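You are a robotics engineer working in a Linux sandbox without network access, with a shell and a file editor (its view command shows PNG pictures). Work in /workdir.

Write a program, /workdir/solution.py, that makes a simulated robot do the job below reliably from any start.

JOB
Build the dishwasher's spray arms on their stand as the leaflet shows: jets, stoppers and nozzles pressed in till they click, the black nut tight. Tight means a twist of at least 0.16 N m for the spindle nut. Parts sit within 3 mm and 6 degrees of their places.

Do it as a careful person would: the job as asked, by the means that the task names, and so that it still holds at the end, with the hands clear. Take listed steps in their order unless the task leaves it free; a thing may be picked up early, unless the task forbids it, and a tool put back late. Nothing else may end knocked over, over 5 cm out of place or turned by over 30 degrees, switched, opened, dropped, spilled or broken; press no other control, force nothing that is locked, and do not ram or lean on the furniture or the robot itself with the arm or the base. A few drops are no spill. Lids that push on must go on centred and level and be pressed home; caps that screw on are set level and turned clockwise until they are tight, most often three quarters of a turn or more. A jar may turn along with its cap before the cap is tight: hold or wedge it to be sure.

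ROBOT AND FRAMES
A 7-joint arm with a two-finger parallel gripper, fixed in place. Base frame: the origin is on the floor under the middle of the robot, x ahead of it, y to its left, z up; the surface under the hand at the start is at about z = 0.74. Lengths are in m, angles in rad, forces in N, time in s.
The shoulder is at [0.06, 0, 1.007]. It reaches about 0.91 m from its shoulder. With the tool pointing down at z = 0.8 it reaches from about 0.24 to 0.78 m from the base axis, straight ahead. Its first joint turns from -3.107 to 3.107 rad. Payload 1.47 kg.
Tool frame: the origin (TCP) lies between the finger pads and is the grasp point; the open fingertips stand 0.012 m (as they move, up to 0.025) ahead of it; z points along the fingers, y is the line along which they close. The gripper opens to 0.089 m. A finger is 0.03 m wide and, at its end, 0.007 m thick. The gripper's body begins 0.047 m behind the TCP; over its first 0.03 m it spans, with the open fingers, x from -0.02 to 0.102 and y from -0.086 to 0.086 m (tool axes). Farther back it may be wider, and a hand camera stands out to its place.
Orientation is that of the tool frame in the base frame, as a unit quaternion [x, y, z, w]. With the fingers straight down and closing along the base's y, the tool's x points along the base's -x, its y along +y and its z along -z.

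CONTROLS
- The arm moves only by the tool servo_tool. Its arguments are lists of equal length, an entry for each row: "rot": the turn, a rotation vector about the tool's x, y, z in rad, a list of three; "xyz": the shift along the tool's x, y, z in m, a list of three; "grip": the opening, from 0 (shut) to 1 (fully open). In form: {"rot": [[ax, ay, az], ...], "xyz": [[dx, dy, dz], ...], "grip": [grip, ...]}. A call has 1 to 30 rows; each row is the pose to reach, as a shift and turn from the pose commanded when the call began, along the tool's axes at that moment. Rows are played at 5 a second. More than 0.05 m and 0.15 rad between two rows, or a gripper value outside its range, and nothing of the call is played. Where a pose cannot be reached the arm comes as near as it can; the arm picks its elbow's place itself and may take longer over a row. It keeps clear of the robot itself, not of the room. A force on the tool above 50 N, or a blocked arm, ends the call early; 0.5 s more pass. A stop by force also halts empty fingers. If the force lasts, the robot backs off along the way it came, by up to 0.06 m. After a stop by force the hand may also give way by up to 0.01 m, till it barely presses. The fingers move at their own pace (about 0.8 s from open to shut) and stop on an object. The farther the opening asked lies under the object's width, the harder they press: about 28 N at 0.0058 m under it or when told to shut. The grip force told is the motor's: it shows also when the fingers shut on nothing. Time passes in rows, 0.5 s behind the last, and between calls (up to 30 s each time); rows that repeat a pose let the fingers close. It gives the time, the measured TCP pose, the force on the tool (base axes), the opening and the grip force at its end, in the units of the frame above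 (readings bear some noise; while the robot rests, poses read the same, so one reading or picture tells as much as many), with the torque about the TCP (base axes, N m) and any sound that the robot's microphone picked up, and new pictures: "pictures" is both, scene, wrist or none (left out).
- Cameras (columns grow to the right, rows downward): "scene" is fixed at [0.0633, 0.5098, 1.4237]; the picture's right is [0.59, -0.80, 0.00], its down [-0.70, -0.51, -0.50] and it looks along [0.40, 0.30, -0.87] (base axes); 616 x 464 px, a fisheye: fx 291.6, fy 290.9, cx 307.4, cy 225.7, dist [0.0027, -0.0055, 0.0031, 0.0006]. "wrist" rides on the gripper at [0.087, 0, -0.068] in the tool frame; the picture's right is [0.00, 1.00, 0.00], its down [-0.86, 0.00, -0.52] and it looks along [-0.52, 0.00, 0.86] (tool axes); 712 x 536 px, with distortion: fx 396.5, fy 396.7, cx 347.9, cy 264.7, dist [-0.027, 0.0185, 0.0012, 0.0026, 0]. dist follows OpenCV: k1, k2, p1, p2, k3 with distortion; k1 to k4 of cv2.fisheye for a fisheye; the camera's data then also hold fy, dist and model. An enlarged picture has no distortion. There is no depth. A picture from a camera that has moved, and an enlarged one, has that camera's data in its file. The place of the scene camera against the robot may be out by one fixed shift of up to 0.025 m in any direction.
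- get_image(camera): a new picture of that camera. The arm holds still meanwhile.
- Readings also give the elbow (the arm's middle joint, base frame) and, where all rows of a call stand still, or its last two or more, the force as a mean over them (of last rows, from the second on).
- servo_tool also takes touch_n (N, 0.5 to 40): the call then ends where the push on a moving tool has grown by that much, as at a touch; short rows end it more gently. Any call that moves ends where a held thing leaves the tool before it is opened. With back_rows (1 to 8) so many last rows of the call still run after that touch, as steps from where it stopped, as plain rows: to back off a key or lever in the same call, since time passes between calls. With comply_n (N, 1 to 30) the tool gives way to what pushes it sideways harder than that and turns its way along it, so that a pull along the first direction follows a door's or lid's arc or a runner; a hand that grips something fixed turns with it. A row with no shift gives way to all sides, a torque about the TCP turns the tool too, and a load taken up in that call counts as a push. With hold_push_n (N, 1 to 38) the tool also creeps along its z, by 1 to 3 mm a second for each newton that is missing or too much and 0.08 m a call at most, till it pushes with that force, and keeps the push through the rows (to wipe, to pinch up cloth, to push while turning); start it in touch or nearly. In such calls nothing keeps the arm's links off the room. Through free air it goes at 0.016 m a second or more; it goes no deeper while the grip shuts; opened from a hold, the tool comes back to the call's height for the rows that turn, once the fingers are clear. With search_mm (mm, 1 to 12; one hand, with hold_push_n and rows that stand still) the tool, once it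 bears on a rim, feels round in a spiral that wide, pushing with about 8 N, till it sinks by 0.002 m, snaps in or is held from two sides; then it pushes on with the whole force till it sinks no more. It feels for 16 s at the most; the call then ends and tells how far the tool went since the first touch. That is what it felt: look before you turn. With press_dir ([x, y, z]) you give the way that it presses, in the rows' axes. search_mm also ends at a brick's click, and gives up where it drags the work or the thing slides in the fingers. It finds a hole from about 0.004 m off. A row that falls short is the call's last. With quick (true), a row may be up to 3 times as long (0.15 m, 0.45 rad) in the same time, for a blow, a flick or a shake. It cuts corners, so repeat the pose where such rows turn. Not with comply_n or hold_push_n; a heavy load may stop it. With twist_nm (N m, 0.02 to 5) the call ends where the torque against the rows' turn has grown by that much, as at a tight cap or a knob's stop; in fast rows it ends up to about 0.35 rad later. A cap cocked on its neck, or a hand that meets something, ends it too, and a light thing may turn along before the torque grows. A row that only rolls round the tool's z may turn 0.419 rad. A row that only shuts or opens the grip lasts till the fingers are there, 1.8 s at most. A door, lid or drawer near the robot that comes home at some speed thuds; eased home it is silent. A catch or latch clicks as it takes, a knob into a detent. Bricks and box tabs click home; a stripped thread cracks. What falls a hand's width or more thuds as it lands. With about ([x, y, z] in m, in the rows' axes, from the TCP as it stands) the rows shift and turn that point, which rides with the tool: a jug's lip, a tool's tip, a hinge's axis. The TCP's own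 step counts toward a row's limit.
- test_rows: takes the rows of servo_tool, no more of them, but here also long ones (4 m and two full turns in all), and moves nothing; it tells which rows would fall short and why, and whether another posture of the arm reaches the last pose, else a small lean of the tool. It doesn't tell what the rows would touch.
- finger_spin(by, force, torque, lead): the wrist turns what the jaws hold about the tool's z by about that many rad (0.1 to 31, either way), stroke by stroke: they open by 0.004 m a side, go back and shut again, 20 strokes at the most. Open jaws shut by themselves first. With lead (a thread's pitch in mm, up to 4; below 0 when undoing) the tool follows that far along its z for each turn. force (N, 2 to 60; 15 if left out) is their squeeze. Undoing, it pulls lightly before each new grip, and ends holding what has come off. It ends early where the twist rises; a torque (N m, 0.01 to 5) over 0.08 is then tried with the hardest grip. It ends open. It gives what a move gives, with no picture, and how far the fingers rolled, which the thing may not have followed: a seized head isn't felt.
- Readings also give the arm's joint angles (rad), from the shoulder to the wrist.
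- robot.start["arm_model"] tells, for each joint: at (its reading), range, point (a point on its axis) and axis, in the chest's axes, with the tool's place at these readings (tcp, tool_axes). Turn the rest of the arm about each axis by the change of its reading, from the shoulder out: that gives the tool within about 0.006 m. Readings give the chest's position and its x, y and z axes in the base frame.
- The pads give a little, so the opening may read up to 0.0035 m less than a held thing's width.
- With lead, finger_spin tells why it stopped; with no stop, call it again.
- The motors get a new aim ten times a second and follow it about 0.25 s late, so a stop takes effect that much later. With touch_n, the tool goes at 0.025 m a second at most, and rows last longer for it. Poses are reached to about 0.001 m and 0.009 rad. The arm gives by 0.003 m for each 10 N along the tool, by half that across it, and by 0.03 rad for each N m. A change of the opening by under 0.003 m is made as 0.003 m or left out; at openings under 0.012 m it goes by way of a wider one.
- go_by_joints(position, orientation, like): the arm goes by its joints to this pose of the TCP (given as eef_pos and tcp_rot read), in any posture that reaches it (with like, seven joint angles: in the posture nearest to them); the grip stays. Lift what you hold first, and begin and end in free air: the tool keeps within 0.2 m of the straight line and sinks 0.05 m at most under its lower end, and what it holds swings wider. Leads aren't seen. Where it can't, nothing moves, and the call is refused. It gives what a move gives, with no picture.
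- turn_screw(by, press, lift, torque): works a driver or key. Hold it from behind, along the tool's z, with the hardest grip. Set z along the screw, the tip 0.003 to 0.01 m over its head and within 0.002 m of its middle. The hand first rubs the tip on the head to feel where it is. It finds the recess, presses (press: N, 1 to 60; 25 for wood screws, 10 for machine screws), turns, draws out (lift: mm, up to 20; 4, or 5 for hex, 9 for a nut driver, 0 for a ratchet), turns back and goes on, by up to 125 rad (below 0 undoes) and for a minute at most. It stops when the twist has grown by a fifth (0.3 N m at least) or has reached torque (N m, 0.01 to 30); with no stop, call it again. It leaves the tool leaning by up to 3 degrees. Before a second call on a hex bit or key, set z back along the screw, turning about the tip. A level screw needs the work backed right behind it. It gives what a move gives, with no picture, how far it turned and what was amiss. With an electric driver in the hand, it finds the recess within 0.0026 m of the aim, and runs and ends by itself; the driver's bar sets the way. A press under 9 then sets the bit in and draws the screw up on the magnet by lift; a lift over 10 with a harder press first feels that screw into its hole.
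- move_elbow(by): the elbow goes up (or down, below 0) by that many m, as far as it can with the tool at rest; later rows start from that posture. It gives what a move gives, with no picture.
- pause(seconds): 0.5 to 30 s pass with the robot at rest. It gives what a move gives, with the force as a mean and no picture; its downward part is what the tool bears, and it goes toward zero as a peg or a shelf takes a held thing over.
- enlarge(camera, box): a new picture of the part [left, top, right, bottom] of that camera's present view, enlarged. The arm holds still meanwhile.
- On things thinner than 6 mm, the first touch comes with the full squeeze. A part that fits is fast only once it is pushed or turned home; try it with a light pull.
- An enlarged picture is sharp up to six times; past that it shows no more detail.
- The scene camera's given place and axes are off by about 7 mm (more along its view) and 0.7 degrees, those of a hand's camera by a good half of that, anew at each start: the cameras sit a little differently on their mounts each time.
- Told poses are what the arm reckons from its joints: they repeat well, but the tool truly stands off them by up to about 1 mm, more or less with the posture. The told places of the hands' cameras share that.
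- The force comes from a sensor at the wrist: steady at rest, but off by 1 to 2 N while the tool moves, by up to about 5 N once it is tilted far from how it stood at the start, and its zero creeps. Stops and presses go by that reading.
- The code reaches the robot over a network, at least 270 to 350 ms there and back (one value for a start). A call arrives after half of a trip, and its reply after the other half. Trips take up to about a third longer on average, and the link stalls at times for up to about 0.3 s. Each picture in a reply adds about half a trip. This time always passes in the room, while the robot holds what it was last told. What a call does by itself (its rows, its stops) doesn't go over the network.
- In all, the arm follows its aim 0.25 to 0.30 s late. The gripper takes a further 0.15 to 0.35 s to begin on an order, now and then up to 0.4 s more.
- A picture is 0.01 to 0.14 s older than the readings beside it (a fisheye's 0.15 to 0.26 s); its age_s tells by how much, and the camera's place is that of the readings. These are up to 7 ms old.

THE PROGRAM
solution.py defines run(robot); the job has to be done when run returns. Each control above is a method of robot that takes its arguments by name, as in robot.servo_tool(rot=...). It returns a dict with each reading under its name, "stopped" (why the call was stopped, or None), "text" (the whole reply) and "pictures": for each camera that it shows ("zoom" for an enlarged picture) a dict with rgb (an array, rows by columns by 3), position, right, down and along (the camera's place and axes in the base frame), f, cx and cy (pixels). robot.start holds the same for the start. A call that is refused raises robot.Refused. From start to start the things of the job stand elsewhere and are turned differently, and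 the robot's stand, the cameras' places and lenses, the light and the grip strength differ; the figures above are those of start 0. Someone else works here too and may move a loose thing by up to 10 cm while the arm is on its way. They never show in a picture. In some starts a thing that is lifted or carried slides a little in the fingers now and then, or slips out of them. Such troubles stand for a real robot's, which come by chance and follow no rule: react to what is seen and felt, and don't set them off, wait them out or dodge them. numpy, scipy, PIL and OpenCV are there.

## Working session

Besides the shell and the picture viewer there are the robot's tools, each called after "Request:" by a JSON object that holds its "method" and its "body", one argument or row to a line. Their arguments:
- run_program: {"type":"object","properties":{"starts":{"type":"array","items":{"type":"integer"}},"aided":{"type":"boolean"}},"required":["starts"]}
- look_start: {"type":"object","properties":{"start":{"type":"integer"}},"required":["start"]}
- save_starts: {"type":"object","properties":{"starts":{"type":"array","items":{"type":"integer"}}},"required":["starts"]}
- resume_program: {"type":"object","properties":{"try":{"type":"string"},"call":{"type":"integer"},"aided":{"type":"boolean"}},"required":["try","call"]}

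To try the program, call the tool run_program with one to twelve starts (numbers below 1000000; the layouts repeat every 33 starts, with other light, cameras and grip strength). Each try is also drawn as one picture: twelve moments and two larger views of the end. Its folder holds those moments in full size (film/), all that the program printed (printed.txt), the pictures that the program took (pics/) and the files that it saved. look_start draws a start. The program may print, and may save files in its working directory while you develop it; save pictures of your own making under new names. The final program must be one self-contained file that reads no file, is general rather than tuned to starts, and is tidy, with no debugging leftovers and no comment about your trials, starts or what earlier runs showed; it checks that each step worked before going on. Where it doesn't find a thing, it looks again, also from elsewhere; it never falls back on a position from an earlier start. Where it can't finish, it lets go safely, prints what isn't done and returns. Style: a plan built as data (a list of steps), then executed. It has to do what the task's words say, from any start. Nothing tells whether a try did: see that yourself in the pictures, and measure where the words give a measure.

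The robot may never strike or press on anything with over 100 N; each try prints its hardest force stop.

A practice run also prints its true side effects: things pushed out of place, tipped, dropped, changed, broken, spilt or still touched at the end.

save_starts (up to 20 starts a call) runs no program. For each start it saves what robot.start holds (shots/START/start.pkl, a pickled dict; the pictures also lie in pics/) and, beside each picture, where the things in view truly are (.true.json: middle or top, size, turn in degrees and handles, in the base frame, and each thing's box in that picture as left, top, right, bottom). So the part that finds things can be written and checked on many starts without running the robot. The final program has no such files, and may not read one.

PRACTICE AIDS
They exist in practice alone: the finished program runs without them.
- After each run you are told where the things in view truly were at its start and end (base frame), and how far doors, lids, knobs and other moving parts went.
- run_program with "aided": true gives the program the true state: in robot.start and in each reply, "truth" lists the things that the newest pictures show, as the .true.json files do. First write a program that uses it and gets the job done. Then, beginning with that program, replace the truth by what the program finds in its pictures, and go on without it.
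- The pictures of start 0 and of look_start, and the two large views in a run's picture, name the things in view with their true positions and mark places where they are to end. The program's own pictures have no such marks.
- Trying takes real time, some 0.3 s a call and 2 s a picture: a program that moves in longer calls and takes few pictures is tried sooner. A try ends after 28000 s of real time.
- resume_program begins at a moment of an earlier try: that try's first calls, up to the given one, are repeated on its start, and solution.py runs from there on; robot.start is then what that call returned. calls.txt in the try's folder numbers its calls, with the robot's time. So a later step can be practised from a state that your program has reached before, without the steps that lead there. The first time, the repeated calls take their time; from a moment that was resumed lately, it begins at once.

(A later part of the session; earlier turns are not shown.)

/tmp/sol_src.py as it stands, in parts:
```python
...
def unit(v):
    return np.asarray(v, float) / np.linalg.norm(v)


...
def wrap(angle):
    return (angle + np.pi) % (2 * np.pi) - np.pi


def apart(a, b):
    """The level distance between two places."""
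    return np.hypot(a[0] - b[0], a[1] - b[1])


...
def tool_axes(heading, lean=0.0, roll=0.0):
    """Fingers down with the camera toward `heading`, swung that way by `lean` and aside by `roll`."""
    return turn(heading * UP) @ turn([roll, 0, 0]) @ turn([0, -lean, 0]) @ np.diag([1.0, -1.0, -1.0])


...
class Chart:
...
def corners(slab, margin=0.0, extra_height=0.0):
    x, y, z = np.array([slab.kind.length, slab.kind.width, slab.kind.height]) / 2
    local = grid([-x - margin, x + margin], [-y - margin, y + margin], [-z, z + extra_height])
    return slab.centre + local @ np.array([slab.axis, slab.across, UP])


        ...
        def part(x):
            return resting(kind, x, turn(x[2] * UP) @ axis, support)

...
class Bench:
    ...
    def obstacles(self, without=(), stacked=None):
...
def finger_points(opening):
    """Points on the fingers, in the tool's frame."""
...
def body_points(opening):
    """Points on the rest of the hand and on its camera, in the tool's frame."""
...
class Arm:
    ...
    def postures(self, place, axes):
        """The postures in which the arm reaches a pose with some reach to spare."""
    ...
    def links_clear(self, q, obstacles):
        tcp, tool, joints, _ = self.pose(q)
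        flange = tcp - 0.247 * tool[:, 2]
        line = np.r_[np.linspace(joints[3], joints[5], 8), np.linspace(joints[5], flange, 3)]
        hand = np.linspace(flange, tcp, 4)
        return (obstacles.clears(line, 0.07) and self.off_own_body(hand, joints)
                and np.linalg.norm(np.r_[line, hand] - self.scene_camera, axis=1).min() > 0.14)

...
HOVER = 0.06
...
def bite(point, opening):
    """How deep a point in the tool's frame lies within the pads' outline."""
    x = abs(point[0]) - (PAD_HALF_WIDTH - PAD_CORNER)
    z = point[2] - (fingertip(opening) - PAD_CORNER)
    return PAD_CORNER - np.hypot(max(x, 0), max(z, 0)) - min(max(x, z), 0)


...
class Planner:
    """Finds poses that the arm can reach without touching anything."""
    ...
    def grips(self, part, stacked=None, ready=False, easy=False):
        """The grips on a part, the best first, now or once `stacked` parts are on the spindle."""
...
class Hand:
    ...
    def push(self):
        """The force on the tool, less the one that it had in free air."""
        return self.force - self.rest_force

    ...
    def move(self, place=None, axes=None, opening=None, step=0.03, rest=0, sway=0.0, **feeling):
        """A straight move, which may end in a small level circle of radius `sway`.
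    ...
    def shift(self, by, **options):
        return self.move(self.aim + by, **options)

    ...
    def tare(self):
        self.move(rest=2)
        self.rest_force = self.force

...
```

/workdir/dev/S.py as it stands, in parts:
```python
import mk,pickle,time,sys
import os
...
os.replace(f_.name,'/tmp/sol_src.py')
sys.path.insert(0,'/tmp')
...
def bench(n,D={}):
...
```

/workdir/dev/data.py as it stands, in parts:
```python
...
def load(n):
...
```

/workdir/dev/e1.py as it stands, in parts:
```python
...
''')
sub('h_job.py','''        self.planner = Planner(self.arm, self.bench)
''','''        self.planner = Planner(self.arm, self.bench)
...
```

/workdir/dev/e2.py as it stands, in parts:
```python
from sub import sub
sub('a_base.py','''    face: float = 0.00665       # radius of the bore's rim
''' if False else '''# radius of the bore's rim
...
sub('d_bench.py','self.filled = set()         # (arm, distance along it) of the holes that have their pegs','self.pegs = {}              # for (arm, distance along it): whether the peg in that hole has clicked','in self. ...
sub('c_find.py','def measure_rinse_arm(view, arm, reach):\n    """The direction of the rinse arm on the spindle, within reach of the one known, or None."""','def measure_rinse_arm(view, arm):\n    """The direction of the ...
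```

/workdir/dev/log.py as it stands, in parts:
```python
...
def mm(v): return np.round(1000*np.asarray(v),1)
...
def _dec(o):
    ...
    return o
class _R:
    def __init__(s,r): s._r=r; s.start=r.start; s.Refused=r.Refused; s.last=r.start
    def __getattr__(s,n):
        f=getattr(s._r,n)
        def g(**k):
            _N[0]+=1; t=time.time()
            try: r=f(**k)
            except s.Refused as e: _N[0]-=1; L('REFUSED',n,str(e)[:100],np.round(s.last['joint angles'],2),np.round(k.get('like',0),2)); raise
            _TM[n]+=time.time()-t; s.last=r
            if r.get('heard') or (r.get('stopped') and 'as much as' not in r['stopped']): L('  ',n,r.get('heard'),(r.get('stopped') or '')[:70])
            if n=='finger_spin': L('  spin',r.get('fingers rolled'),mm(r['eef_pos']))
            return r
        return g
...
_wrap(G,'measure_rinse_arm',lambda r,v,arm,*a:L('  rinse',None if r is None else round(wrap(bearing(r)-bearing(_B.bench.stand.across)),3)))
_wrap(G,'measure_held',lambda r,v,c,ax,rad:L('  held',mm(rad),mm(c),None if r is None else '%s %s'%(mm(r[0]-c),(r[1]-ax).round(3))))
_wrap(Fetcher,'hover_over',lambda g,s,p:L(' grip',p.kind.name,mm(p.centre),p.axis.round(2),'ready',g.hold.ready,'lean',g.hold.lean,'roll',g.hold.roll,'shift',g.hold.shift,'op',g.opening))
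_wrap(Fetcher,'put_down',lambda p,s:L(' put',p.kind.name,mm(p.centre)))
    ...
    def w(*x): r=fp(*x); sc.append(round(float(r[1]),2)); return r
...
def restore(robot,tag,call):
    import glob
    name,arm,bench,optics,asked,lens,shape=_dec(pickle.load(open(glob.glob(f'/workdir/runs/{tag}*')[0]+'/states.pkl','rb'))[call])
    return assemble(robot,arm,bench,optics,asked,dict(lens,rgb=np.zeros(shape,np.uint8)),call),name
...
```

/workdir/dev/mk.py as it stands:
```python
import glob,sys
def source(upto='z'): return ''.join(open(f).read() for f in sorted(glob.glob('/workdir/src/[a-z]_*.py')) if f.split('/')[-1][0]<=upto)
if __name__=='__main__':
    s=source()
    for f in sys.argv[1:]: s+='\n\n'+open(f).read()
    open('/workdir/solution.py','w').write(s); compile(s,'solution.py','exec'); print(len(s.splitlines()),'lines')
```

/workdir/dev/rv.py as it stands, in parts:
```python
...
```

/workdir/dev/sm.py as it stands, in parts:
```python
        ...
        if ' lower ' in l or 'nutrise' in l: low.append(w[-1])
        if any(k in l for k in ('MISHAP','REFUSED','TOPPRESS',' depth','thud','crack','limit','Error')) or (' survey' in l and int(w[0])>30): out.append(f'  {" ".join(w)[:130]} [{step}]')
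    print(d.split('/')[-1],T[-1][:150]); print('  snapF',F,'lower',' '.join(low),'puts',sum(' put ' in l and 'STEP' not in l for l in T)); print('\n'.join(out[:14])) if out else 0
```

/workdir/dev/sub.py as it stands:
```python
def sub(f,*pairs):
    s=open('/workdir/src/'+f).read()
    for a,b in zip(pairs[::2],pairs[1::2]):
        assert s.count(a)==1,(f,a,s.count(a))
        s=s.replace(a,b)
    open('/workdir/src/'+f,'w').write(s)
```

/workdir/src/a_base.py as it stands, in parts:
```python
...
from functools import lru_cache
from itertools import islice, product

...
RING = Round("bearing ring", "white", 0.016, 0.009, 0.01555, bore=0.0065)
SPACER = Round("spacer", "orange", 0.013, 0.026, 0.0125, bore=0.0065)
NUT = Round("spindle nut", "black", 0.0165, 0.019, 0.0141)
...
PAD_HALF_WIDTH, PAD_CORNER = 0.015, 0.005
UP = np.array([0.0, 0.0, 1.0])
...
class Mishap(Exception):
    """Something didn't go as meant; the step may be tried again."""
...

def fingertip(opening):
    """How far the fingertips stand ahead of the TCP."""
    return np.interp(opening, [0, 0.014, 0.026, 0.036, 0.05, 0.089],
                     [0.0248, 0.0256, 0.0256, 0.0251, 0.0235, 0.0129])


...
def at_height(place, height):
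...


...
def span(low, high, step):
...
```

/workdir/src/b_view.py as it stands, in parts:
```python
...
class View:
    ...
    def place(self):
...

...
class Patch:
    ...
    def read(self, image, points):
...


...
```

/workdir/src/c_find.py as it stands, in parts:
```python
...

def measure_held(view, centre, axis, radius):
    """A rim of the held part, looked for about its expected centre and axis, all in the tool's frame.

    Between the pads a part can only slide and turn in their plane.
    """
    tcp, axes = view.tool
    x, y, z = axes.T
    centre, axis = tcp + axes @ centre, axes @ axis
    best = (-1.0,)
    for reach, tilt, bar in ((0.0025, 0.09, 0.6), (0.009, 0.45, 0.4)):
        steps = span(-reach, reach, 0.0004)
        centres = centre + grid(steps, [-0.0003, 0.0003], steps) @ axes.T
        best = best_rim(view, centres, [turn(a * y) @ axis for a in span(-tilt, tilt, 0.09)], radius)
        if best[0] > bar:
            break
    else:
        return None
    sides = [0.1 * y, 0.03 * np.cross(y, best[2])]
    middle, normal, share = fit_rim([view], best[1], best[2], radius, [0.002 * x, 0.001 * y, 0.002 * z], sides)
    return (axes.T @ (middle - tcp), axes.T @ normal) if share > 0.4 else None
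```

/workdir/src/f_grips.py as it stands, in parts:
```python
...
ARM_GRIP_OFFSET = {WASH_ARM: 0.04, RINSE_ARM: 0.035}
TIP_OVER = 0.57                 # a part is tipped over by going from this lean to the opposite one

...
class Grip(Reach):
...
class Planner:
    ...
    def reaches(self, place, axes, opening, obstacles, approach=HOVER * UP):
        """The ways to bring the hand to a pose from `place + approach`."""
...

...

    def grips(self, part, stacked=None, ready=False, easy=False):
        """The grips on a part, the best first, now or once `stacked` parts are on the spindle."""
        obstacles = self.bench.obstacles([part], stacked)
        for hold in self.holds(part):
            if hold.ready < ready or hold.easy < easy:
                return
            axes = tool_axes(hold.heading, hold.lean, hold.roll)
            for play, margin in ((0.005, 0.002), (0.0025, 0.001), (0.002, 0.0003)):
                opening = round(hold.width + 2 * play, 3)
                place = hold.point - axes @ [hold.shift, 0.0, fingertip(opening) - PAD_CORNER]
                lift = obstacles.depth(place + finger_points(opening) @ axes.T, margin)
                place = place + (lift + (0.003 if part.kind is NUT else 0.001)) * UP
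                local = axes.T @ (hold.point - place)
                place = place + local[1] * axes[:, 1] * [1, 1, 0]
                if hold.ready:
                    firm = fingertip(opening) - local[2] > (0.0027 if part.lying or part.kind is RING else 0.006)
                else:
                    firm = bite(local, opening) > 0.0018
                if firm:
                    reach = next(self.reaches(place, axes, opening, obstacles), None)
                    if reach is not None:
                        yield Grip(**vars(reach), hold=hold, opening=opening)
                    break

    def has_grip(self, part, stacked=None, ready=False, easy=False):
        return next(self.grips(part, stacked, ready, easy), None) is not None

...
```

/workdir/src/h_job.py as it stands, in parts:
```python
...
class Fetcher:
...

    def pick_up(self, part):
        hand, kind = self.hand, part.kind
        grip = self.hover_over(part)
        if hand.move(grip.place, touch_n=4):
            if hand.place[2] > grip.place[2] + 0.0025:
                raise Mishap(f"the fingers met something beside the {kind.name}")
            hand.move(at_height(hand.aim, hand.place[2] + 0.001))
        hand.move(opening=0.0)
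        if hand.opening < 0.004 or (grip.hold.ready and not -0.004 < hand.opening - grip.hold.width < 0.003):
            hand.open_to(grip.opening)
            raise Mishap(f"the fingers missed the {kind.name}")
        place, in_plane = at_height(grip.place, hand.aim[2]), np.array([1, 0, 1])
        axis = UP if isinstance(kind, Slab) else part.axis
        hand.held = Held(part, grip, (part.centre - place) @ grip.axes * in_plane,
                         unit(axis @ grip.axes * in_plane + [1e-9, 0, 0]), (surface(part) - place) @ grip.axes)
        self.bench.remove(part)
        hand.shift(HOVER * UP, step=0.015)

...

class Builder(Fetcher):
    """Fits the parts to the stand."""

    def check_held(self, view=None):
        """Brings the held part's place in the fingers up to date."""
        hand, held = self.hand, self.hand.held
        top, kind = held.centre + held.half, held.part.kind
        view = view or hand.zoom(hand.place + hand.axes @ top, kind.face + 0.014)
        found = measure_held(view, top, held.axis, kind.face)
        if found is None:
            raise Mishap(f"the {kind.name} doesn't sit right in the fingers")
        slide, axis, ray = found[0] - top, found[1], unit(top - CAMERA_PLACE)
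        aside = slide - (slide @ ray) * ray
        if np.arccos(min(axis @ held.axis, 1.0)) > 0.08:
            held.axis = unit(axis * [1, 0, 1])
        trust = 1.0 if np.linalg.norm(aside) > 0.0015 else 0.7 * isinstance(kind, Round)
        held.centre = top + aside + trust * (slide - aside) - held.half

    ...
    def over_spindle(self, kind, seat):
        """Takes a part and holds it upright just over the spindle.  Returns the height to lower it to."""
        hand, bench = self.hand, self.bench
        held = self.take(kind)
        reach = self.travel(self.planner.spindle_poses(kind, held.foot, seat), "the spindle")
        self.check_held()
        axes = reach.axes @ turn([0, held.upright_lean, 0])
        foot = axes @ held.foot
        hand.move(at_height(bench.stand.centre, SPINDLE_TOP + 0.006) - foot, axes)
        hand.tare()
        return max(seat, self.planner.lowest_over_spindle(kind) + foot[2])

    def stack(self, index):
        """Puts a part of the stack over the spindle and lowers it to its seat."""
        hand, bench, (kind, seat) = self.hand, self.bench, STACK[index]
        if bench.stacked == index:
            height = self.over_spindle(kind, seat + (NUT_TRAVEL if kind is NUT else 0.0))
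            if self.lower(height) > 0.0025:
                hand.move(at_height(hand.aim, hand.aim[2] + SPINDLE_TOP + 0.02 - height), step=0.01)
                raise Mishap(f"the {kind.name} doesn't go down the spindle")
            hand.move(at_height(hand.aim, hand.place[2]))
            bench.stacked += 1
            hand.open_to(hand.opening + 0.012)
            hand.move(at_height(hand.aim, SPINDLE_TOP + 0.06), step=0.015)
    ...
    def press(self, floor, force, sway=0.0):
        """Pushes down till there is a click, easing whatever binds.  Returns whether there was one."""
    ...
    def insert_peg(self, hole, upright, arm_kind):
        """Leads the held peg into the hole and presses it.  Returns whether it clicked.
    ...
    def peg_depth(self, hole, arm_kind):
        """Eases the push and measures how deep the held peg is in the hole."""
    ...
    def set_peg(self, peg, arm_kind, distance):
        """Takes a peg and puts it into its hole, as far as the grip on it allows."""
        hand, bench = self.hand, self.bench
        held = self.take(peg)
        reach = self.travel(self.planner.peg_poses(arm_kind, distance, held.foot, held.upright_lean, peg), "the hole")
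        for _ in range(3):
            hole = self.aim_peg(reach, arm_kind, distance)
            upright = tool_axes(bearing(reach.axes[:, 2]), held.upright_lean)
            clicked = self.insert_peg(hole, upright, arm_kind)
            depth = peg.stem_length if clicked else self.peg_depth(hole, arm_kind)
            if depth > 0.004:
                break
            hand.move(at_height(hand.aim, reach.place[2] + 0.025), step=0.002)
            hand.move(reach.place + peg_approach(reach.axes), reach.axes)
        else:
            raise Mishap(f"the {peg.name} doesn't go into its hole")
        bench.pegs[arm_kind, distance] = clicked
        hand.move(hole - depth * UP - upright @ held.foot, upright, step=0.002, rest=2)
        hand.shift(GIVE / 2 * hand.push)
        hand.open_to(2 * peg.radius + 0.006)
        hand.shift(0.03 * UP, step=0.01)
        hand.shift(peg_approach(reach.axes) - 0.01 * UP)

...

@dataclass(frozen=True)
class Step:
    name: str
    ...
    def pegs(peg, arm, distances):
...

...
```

```bash
cd /workdir/dev; export OMP_NUM_THREADS=1; python3 - <<'E'
from sub import sub
sub('a_base.py','''@dataclass(frozen=True)
class Slab:''','''@dataclass(frozen=True)
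class Slab:''','''def fingertip(opening):''','''def top_rims(kind):
    """The radii of the circles that show on a part's top."""
    return (kind.face, kind.bore + 0.0015) if kind in (RING, SPACER) else (kind.face,)


def fingertip(opening):''')
sub('c_find.py','''def measure_held(view, centre, axis, radius):
    """A rim of the held part, looked for about its expected centre and axis, all in the tool's frame.''','''def measure_held(view, centre, axis, radii):
    """The held part's top, looked for about its expected centre and axis, all in the tool's frame.''',
'span(-tilt, tilt, 0.09)], radius)','span(-tilt, tilt, 0.09)], radii)','best[2], radius, [0.002','best[2], radii, [0.002')
sub('h_job.py','measure_held(view, top, held.axis, kind.face)','measure_held(view, top, held.axis, top_rims(kind))',
'''            clicked = self.insert_peg(hole, upright, arm_kind)
            depth = peg.stem_length if clicked else self.peg_depth(hole, arm_kind)
''','''            clicks = hand.clicks
            depth = peg.stem_length if self.insert_peg(hole, upright, arm_kind) else self.peg_depth(hole, arm_kind)
''','''        bench.pegs[arm_kind, distance] = clicked
        hand.move(hole - depth * UP - upright @ held.foot, upright, step=0.002, rest=2)
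''','''        bench.pegs[arm_kind, distance] = hand.clicks > clicks
        hand.move(hole - depth * UP - upright @ held.foot, upright, step=0.002, rest=2)
''','''        hand.tare()
        hand.move(place + (0.002 - sink) * UP, step=0.002, rest=2)
        bench.pegs[arm_kind, distance] = self.press(place[2] - 1.5 * sink - 0.004, 32)
        hand.move(place + 0.005 * UP, step=0.002)
        hand.shift(HOVER * UP)
        if not bench.pegs[arm_kind, distance]:
            raise Mishap(f"the {peg.name} doesn't click in")
''','''        hand.tare()
        clicks = hand.clicks
        hand.move(place + (0.002 - sink) * UP, step=0.002, rest=2)
        self.press(place[2] - 1.5 * sink - 0.004, FIRM_PUSH)
        firm, rise = hand.push[2] > FIRM_PUSH, hand.place[2] + sink - place[2]
        hand.move(place + 0.005 * UP, step=0.002)
        hand.shift(HOVER * UP)
        if hand.clicks > clicks or (firm and rise < 0.002):
            bench.pegs[arm_kind, distance] = True
        else:
            if not firm:
                del bench.pegs[arm_kind, distance]
            raise Mishap(f"the {peg.name} doesn't click in")
''','''

class Builder(Fetcher):''','''
FIRM_PUSH = 33                  # more newtons than any peg needs


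class Builder(Fetcher):''')
E
sed -i "s/L('  held',mm(rad),/L('  held',mm(rad[0]),/" log.py
grep -h ' held 14.1' ../runs/036*/log.txt | cut -c1-100;  grep -h ' held 6.6 \[-[34]' ../runs/036*/log.txt | cut -c1-100; awk '($1>=421 && $1<=480)' ../runs/036_start10/log.txt | grep -v STEP | cut -c1-125 | head -24;
```

```text
575   held 14.1 [0.  0.  8.3] [1.3 0.  0.1] [-0.006  0.002 -0.   ]
628   held 14.1 [0.  0.  8.3] [ 0.4 -0.1 -0.5] [-0.005 -0.013  0.   ]
529   held 14.1 [0.  0.  8.3] [ 1.4  0.2 -1. ] [-0.002  0.013  0.   ]
508   held 14.1 [0.  0.  8.3] [0.9 0.  0.2] [-0.002 -0.008 -0.   ]
543   held 14.1 [0.  0.  8.3] [ 1.4 -0.  -0.4] [ 0.002 -0.003 -0.   ]
803   held 14.1 [0.  0.  8.3] [1.3 0.2 0.9] [0.003 0.011 0.   ]
514   held 14.1 [0.  0.  8.3] [0.6 0.2 0. ] [ 0.001  0.003 -0.   ]
103   held 6.6 [-40.   0.   7.] [-2.5  0.2  2. ] [-0.039 -0.001  0.001]
533   held 6.6 [-35.    0.   10.4] [-0.1  0.2  0.4] [-0.039 -0.029  0.001]
107   held 6.6 [-40.   0.   7.] [-3.8  0.1  3.6] [-0.014 -0.002  0.   ]
553   held 6.6 [-35.    0.   10.4] [-3.6  0.1  3.2] [-0.014 -0.003  0.   ]
86   held 6.6 [-40.   0.   7.] [-4.5  0.1  3. ] [-0.014 -0.002  0.   ]
485   held 6.6 [-35.    0.   10.4] [-3.3  0.2  1.8] [-0.022  0.     0.   ]
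66   held 6.6 [-40.   0.   7.] [-5.5  0.2  2.9] [-0.013 -0.     0.   ]
451   held 6.6 [-35.    0.   10.4] [-3.8  0.1  2.6] [-0.022  0.002  0.   ]
103   held 6.6 [-40.   0.   7.] [-5.2 -0.   3.2] [-0.008  0.005 -0.   ]
481   held 6.6 [-35.    0.   10.4] [-4.8  0.2  3.1] [-0.01   0.009  0.   ]
102   held 6.6 [-40.   0.   7.] [-4.3  0.1  4.1] [-0.01   0.002 -0.   ]
563   held 6.6 [-35.    0.   10.4] [-4.8  0.1  3.1] [-0.009  0.006  0.   ]
101   held 6.6 [-40.   0.   7.] [-4.   0.2  3.2] [-0.014  0.002  0.   ]
107   held 6.6 [-40.   0.   7.] [-3.6  0.1  2.4] [-0.025 -0.004  0.   ]
472   held 6.6 [-35.    0.   10.4] [-2.2  0.2  1.9] [-0.024 -0.007  0.   ]
421   TOPPRESS
425   refit stopper [386.8 205.1   8.2] [ 0.1 -0.3  0. ] -0.01 [0.97]
429   refit stopper [386.8 204.8   8.2] [-0.5  0.7  0. ] 0.01 [0.96]
430  grip stopper [386.3 205.5   8.2] [-0.39  0.92  0.  ] ready False lean 0.0 roll 0.0 shift 0.009 op 0.022
431     mv [382.6 216.3  33.1] d [0.  0.  0.1] F [-0.2 -0.2  0.5] T [ 0.   -0.07  0.  ] o 21.5 touch
431 MISHAP the fingers met something beside the stopper
444  survey ['jet board', 'rinse arm', 'nozzle board'] True 0 {'jet': 0, 'stopper': 1, 'nozzle': 4, 'spacer': 1, 'bearing rin
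447   refit stopper [386.7 205.1   8.2] [ 0.1 -0.2  0. ] -0.01 [0.97]
451   refit stopper [386.8 204.9   8.2] [-0.4  0.4  0. ] -0.01 [0.97]
452  grip stopper [386.4 205.3   8.2] [-0.38  0.92  0.  ] ready False lean 0.0 roll 0.0 shift 0.009 op 0.022
453     mv [382.5 215.3  33.2] d [0.  0.  0.1] F [-0.4  0.   0.2] T [-0.01 -0.06  0.  ] o 21.5 touch
453 MISHAP the fingers met something beside the stopper
466  survey ['jet board', 'rinse arm', 'nozzle board'] True 0 {'jet': 0, 'stopper': 1, 'nozzle': 4, 'spacer': 1, 'bearing rin
469   refit stopper [386.9 205.3   8.2] [ 0.  -0.4  0. ] -0.01 [0.96]
473   refit stopper [386.9 204.8   8.2] [-0.5  0.4  0. ] -0.0 [0.97]
474  grip stopper [386.3 205.2   8.2] [-0.38  0.93  0.  ] ready False lean 0.0 roll 0.0 shift 0.009 op 0.022
475     mv [382.4 215.7  33. ] d [0.  0.  0.2] F [-0.2  0.2  0.8] T [-0.04 -0.02 -0.01] o 22.4 touch
477     mv [382.6 215.7  34.1] d [0.2 0.  0.1] F [-0.3  0.2 -0.2] T [-0.02 -0.09 -0.01] o 15.8 
```

```bash
cd /workdir/dev; awk '($1>=742 && $1<=895)' ../runs/036_start10/log.txt | grep -v ' rim '| awk '!/ mv / || $1<760 || ($1>864 && $1<872)' | cut -c1-135 ; python3 rv.py 036_start10 425 429 752 756 866 889
```

```text
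744 STEP press a nozzle into the rinse arm at -0.122 m 1410s
748   rinse 0.009
751   refit nozzle [847.1 234.1   6.7] [-0.  -0.8  0. ] -0.0 [0.92]
755   refit nozzle [847.1 233.3   6.7] [0. 0. 0.] 0.0 []
756  grip nozzle [847.1 233.3   6.7] [0.09 1.   0.  ] ready False lean 0.95 roll -0.16 shift -0.01 op 0.022
757     mv [838.9 217.7  29.7] d [-0.   0.1  0.3] F [0.6 0.  0. ] T [ 0.04 -0.05 -0.03] o 22.1 
758    servo_tool None stopped in row 1: the held thing left the tool; the commanded pose is 
758 MISHAP stopped in row 1: the held thing left the tool; the commanded pose is now the measured one
764   rinse 0.009
774  survey ['jet board', 'nozzle board'] True 0 {'jet': 0, 'stopper': 0, 'nozzle': 2, 'spacer': 0, 'bearing ring': 0, 'spindle nut': 0
776   rinse 0.009
780   refit nozzle [854.9 246.9   6.7] [-0.1 -0.7  0. ] -0.03 [0.89]
784   refit nozzle [854.7 246.3   6.7] [-0. -0.  0.] 0.02 [0.94]
784 MISHAP the fingers find no room at the nozzle
789   rinse 0.009
799  survey ['jet board', 'nozzle board'] True 0 {'jet': 0, 'stopper': 0, 'nozzle': 2, 'spacer': 0, 'bearing ring': 0, 'spindle nut': 0
801   rinse 0.009
804   refit nozzle [843.  125.7   6.7] [-0.2 -0.4  0. ] -0.0 [0.91]
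807   refit nozzle [842.8 125.3   6.7] [-0.8  0.4  0. ] -0.0 [0.93]
808  grip nozzle [842.  125.7   6.7] [-0.94  0.33  0.  ] ready False lean 0.55 roll 0.0 shift -0.01 op 0.024
817  put nozzle [699.9 119.9   6.7]
821   refit nozzle [702.4 122.2   6.7] [-0.2 -0.1  0. ] 0.02 [0.89]
825   refit nozzle [702.1 122.    6.7] [ 0.8 -0.3  0. ] -0.04 [0.87]
826  grip nozzle [702.9 121.7   6.7] [-0.87  0.5   0.  ] ready True lean -0.055 roll 0.0 shift -0.015 op 0.024
838   held 5.1 [-4.   0.  20.7] [ 0.7  0.1 -0.3] [0.001 0.003 0.021]
848    servo_tool snap 
853 STEP press a nozzle into the rinse arm at +0.122 m 1621s
857   rinse 0.004
861   refit nozzle [854.9 247.    6.7] [-0.2 -0.4  0. ] -0.02 [0.9]
865   refit nozzle [854.7 246.6   6.7] [0. 0. 0.] 0.0 []
866  grip nozzle [854.7 246.6   6.7] [0.05 1.   0.  ] ready False lean 0.95 roll 0.16 shift -0.01 op 0.025
867     mv [850.4 228.4  29.4] d [0.  0.  0.2] F [0.  0.5 0.5] T [ 0.   -0.08 -0.1 ] o 24.4 touch
869     mv [850.2 228.2  30.5] d [-0.2 -0.2  0.1] F [-0.4 -0.1 -0.1] T [ 0.04 -0.08 -0.08] o 0.0 
870 MISHAP the fingers missed the nozzle
876   rinse 0.004
886  survey ['jet board', 'nozzle board'] True 1 {'jet': 0, 'stopper': 0, 'nozzle': 1, 'spacer': 0, 'bearing ring': 0, 'spindle nut': 0
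888   rinse 0.004
890 MISHAP the nozzle isn't where it was
893   rinse 0.005
[425, 429, 751, 755, 865, 888]
```

View /tmp/m.png

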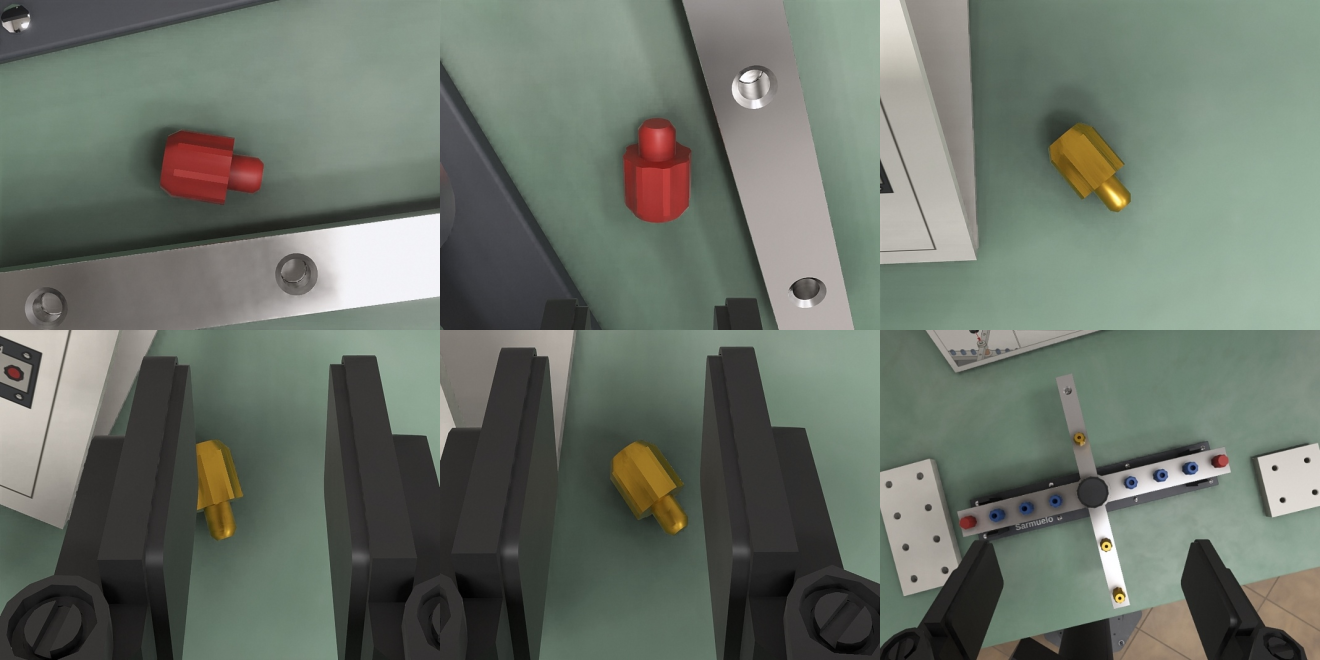

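```bash
cd /workdir/dev; export OMP_NUM_THREADS=1; cat > st.py <<'E'
from rv import *
import zlib
G=vars(sol_src); src=open('/workdir/dev/log.py').read()
exec(src[src.index('_KINDS='):src.index('class _R')])
def state(tag,call):
    S=pickle.load(open(glob.glob(f'/workdir/runs/{tag}')[0]+'/states.pkl','rb')); k=max(c for c in S if c<=call)
    name,arm,bench,optics,*_=_dec(S[k]); return bench,arm,Planner(arm,bench)
def gs(g): h=g.hold; return 'hd %.2f w %.0f sh %.0f lean %.2f roll %.2f easy %d op %.0f z %.1f'%(wrap(h.heading),1000*h.width,1000*h.shift,h.lean,h.roll,h.easy,1000*g.opening,1000*g.place[2])
E
cat > t2.py <<'E'
from st import *
b,arm,pl=state('036_start10',744); p=min(b.parts,key=lambda p:apart(p.centre,[.847,.233])); p.centre=np.array([.8471,.2333,.0067]); p.axis=unit([.09,1,0])
print(b.leaflet.centre,b.leaflet.axis,corners(b.leaflet)[::2], b.clutter, arm.shoulder)
for g in islice(pl.grips(p),6): print(gs(g))
ob=b.obstacles([p])
for lean in (.3,.55,.8,.95):
  for hd in (-.09,.21):
    ax=tool_axes(hd,lean); place=p.centre-ax@[-.01,0,.02]; place[2]+=.001+ob.depth(place+finger_points(.033)@ax.T,.002)
    print(lean,hd,place,'bite',bite(ax.T@(p.centre-place),.033).round(4),'body',ob.depth(place+body_points(.033)@ax.T,.004).round(3),'ik',[ (arm.links_clear(q,ob)) for q in arm.postures(place,ax)])
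E
python3 t2.py
```

```text
[0.6823 0.4082 0.135 ] [ 0.7358 -0.6772  0.    ] [[0.5007 0.5209 0.    ]
 [0.5549 0.5798 0.    ]
 [0.8097 0.2365 0.    ]
 [0.8639 0.2954 0.    ]] [] [ 0.0599 -0.0001  0.267 ]
hd 1.18 w 18 sh -10 lean 0.95 roll -0.16 easy 0 op 22 z 29.4
hd 0.88 w 21 sh -10 lean 0.80 roll 0.00 easy 0 op 26 z 28.2
hd 0.88 w 21 sh -10 lean 0.95 roll 0.00 easy 0 op 26 z 26.9
hd 0.88 w 21 sh -12 lean 0.80 roll 0.00 easy 0 op 25 z 28.2
hd 0.88 w 21 sh -12 lean 0.95 roll 0.00 easy 0 op 26 z 26.9
hd 0.88 w 21 sh -10 lean 0.80 roll 0.16 easy 0 op 26 z 31.1
0.3 -0.09 [0.8507 0.233  0.1116] bite -0.0776 body 0.032 ik []
0.3 0.21 [0.8507 0.2341 0.1219] bite -0.0879 body -0.007 ik []
0.55 -0.09 [0.8452 0.2335 0.1194] bite -0.0852 body 0.007 ik [np.True_]
0.55 0.21 [0.8452 0.2329 0.1226] bite -0.0884 body -0.031 ik [np.True_]
0.8 -0.09 [0.8397 0.234  0.1252] bite -0.0922 body -0.002 ik [np.True_]
0.8 0.21 [0.8399 0.2318 0.1223] bite -0.0893 body -0.047 ik [np.True_]
0.95 -0.09 [0.8367 0.2342 0.1256] bite -0.094 body -0.012 ik [np.True_]
0.95 0.21 [0.8369 0.2311 0.1216] bite -0.09 body -0.126 ik [np.True_]
```

```bash
cd /workdir/dev; export OMP_NUM_THREADS=1; python3 - <<'E'
from sub import sub
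sub('a_base.py','from itertools import islice, product','from itertools import groupby, islice, product')
s=open('/workdir/src/f_grips.py').read()
a=s.index('    def grips(self'); b=s.index('    def has_grip')
s=s[:a]+'''    def grip(self, part, hold, obstacles, play, margin, least_bite):
        """The grip that gives a hold, with the fingers as low as they can go, or None."""
        axes, opening = tool_axes(hold.heading, hold.lean, hold.roll), round(hold.width + 2 * play, 3)
        place = hold.point - axes @ [hold.shift, 0.0, fingertip(opening) - PAD_CORNER]
        lift = obstacles.depth(place + finger_points(opening) @ axes.T, margin)
        place = place + (lift + (0.003 if part.kind is NUT else 0.001)) * UP
        local = axes.T @ (hold.point - place)
        place = place + local[1] * axes[:, 1] * [1, 1, 0]
        if hold.ready:
            firm = fingertip(opening) - local[2] > (0.0027 if part.lying or part.kind is RING else 0.006)
        else:
            firm = bite(local, opening) > least_bite
        reach = next(self.reaches(place, axes, opening, obstacles), None) if firm else None
        return reach and Grip(**vars(reach), hold=hold, opening=opening)

    def grips(self, part, stacked=None, ready=False, easy=False):
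        """The grips on a part, the best first, now or once `stacked` parts are on the spindle."""
        obstacles = self.bench.obstacles([part], stacked)
        for (is_ready, is_easy), holds in groupby(self.holds(part), lambda hold: (hold.ready, hold.easy)):
            if is_ready < ready or is_easy < easy:
                return
            for allowance, hold in product(ALLOWANCES, holds):
                grip = self.grip(part, hold, obstacles, *allowance)
                if grip is not None:
                    yield grip

'''+s[b:]
s=s.replace('''TIP_OVER = 0.57''','''ALLOWANCES = ((0.005, 0.002, 0.003), (0.003, 0.0015, 0.003), (0.002, 0.0005, 0.0018))   # play, margin, bite
TIP_OVER = 0.57''')
open('/workdir/src/f_grips.py','w').write(s)
sub('h_job.py','''        if hand.move(grip.place, touch_n=4):
            if hand.place[2] > grip.place[2] + 0.0025:
                raise Mishap(f"the fingers met something beside the {kind.name}")
            hand.move(at_height(hand.aim, hand.place[2] + 0.001))
        hand.move(opening=0.0)
''','''        self.go_down(grip)
        hand.move(opening=0.0)
''','''    def pick_up(self, part):''','''    def go_down(self, grip):
        """Lowers the open fingers, feeling to both sides for a way past what they touch."""
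        hand = self.hand
        for aside in (0.0, 0.0015, -0.0015, 0.003, -0.003):
            place = grip.place + aside * grip.axes[:, 1] * [1, 1, 0]
            if aside:
                hand.move(at_height(place, hand.aim[2]))
            if not hand.move(place, touch_n=4):
                return
            low_enough = hand.place[2] < place[2] + 0.0015
            hand.move(at_height(hand.aim, hand.place[2] + (0.001 if low_enough else 0.004)))
            if low_enough:
                return
        raise Mishap("the fingers met something")

    def pick_up(self, part):''')
E
cat > t2.py <<'E'
from st import *
for n in range(33,66)[int(sys.argv[1])::2]:
    b,arm,pl=bench(n); t=time.time()
    for p in b.parts:
        g=next(pl.grips(p),None)
        if g is None or not g.hold.easy or g.hold.lean>.7: print(n%33,p.kind.name,p.centre.round(3),'r %.2f'%apart(p.centre,arm.shoulder),'ds %.3f'%apart(p.centre,b.stand.centre),g and gs(g))
E
(python3 t2.py 0 > /tmp/a0 2>&1 & python3 t2.py 1 > /tmp/a1 2>&1; wait); cat /tmp/a0 /tmp/a1 | sort -n
```

```text
1 jet [0.816 0.311 0.008] r 0.82 ds 0.383 hd 1.01 w 24 sh -10 lean 0.80 roll 0.00 easy 1 op 34 z 28.0
1 jet [0.84  0.24  0.008] r 0.82 ds 0.345 hd -0.51 w 17 sh -10 lean 0.80 roll 0.00 easy 1 op 27 z 28.2
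1 nozzle [ 0.624 -0.005  0.015] r 0.56 ds 0.033 hd 2.59 w 27 sh 12 lean 0.00 roll 0.00 easy 0 op 37 z 34.0
6 spindle nut [0.822 0.294 0.01 ] r 0.82 ds 0.406 hd 0.72 w 33 sh -10 lean 0.80 roll 0.00 easy 1 op 43 z 29.3
7 nozzle [0.428 0.205 0.007] r 0.42 ds 0.074 hd 0.83 w 27 sh -10 lean 0.95 roll 0.00 easy 1 op 37 z 28.0
10 nozzle [0.845 0.233 0.007] r 0.82 ds 0.394 hd 0.91 w 21 sh -10 lean 0.80 roll 0.00 easy 0 op 27 z 29.4
11 nozzle [0.862 0.212 0.007] r 0.83 ds 0.396 hd 0.06 w 23 sh -10 lean 0.80 roll 0.00 easy 1 op 33 z 28.0
14 jet [0.43  0.311 0.016] r 0.48 ds 0.036 hd -2.27 w 28 sh 9 lean 0.00 roll -0.16 easy 0 op 38 z 37.7
16 nozzle [ 0.541 -0.27   0.015] r 0.55 ds 0.173 hd 1.52 w 30 sh 9 lean 0.00 roll 0.00 easy 0 op 40 z 33.6
21 jet [0.364 0.179 0.008] r 0.35 ds 0.108 hd 0.95 w 31 sh -12 lean 0.00 roll 0.00 easy 0 op 41 z 25.5
24 nozzle [0.882 0.224 0.007] r 0.85 ds 0.413 hd -0.28 w 23 sh -10 lean 0.95 roll 0.00 easy 1 op 33 z 26.7
25 jet [0.501 0.737 0.008] r 0.86 ds 0.389 hd 1.08 w 24 sh -10 lean 0.80 roll 0.00 easy 1 op 34 z 28.0
25 jet [0.58  0.587 0.008] r 0.78 ds 0.254 hd 1.52 w 28 sh -10 lean 0.80 roll 0.00 easy 1 op 38 z 28.4
27 nozzle [0.528 0.218 0.015] r 0.52 ds 0.170 hd 2.01 w 18 sh 9 lean 0.00 roll 0.00 easy 0 op 28 z 34.5
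29 jet [0.541 0.547 0.008] r 0.73 ds 0.344 hd 0.59 w 28 sh -10 lean 0.95 roll 0.00 easy 1 op 38 z 26.4
29 jet [0.543 0.553 0.008] r 0.73 ds 0.350 hd 2.20 w 21 sh -9 lean 0.00 roll -0.16 easy 0 op 31 z 29.7
```

```bash
cd /workdir/dev; python3 - <<'E'
s=open('log.py').read()
s=s.replace("'op',g.opening))","'op',g.opening,'easy'*g.hold.easy,'w',mm(g.hold.width)))")
open('log.py','w').write(s)
s=open('sm.py').read()
s=s.replace("('MISHAP','REFUSED','TOPPRESS',' depth','thud','crack','limit','Error')) or (' survey' in l and int(w[0])>30)","('MISHAP','thud','crack','limit','Error')) or (' depth' in l and float(w[-1])<5)")
s=s.replace("print(d.split('/')[-1],T[-1][:150]); print('  snapF',F,'lower',' '.join(low),'puts',sum(' put ' in l and 'STEP' not in l for l in T))","print(d.split('/')[-1],' '.join(T[-1].split()[:3]),'snaps',len(F),'low',' '.join(low),'puts',sum(' put ' in l and 'STEP' not in l for l in T),'top',sum('TOPPRESS' in l for l in T),'ref',sum('REFUSED' in l for l in T))")
s=s.replace("out[:14]","out[:8]").replace('[:130]','[:70]')
open('sm.py','w').write(s)
E
python3 mk.py log.py
```

```text
2211 lines
```

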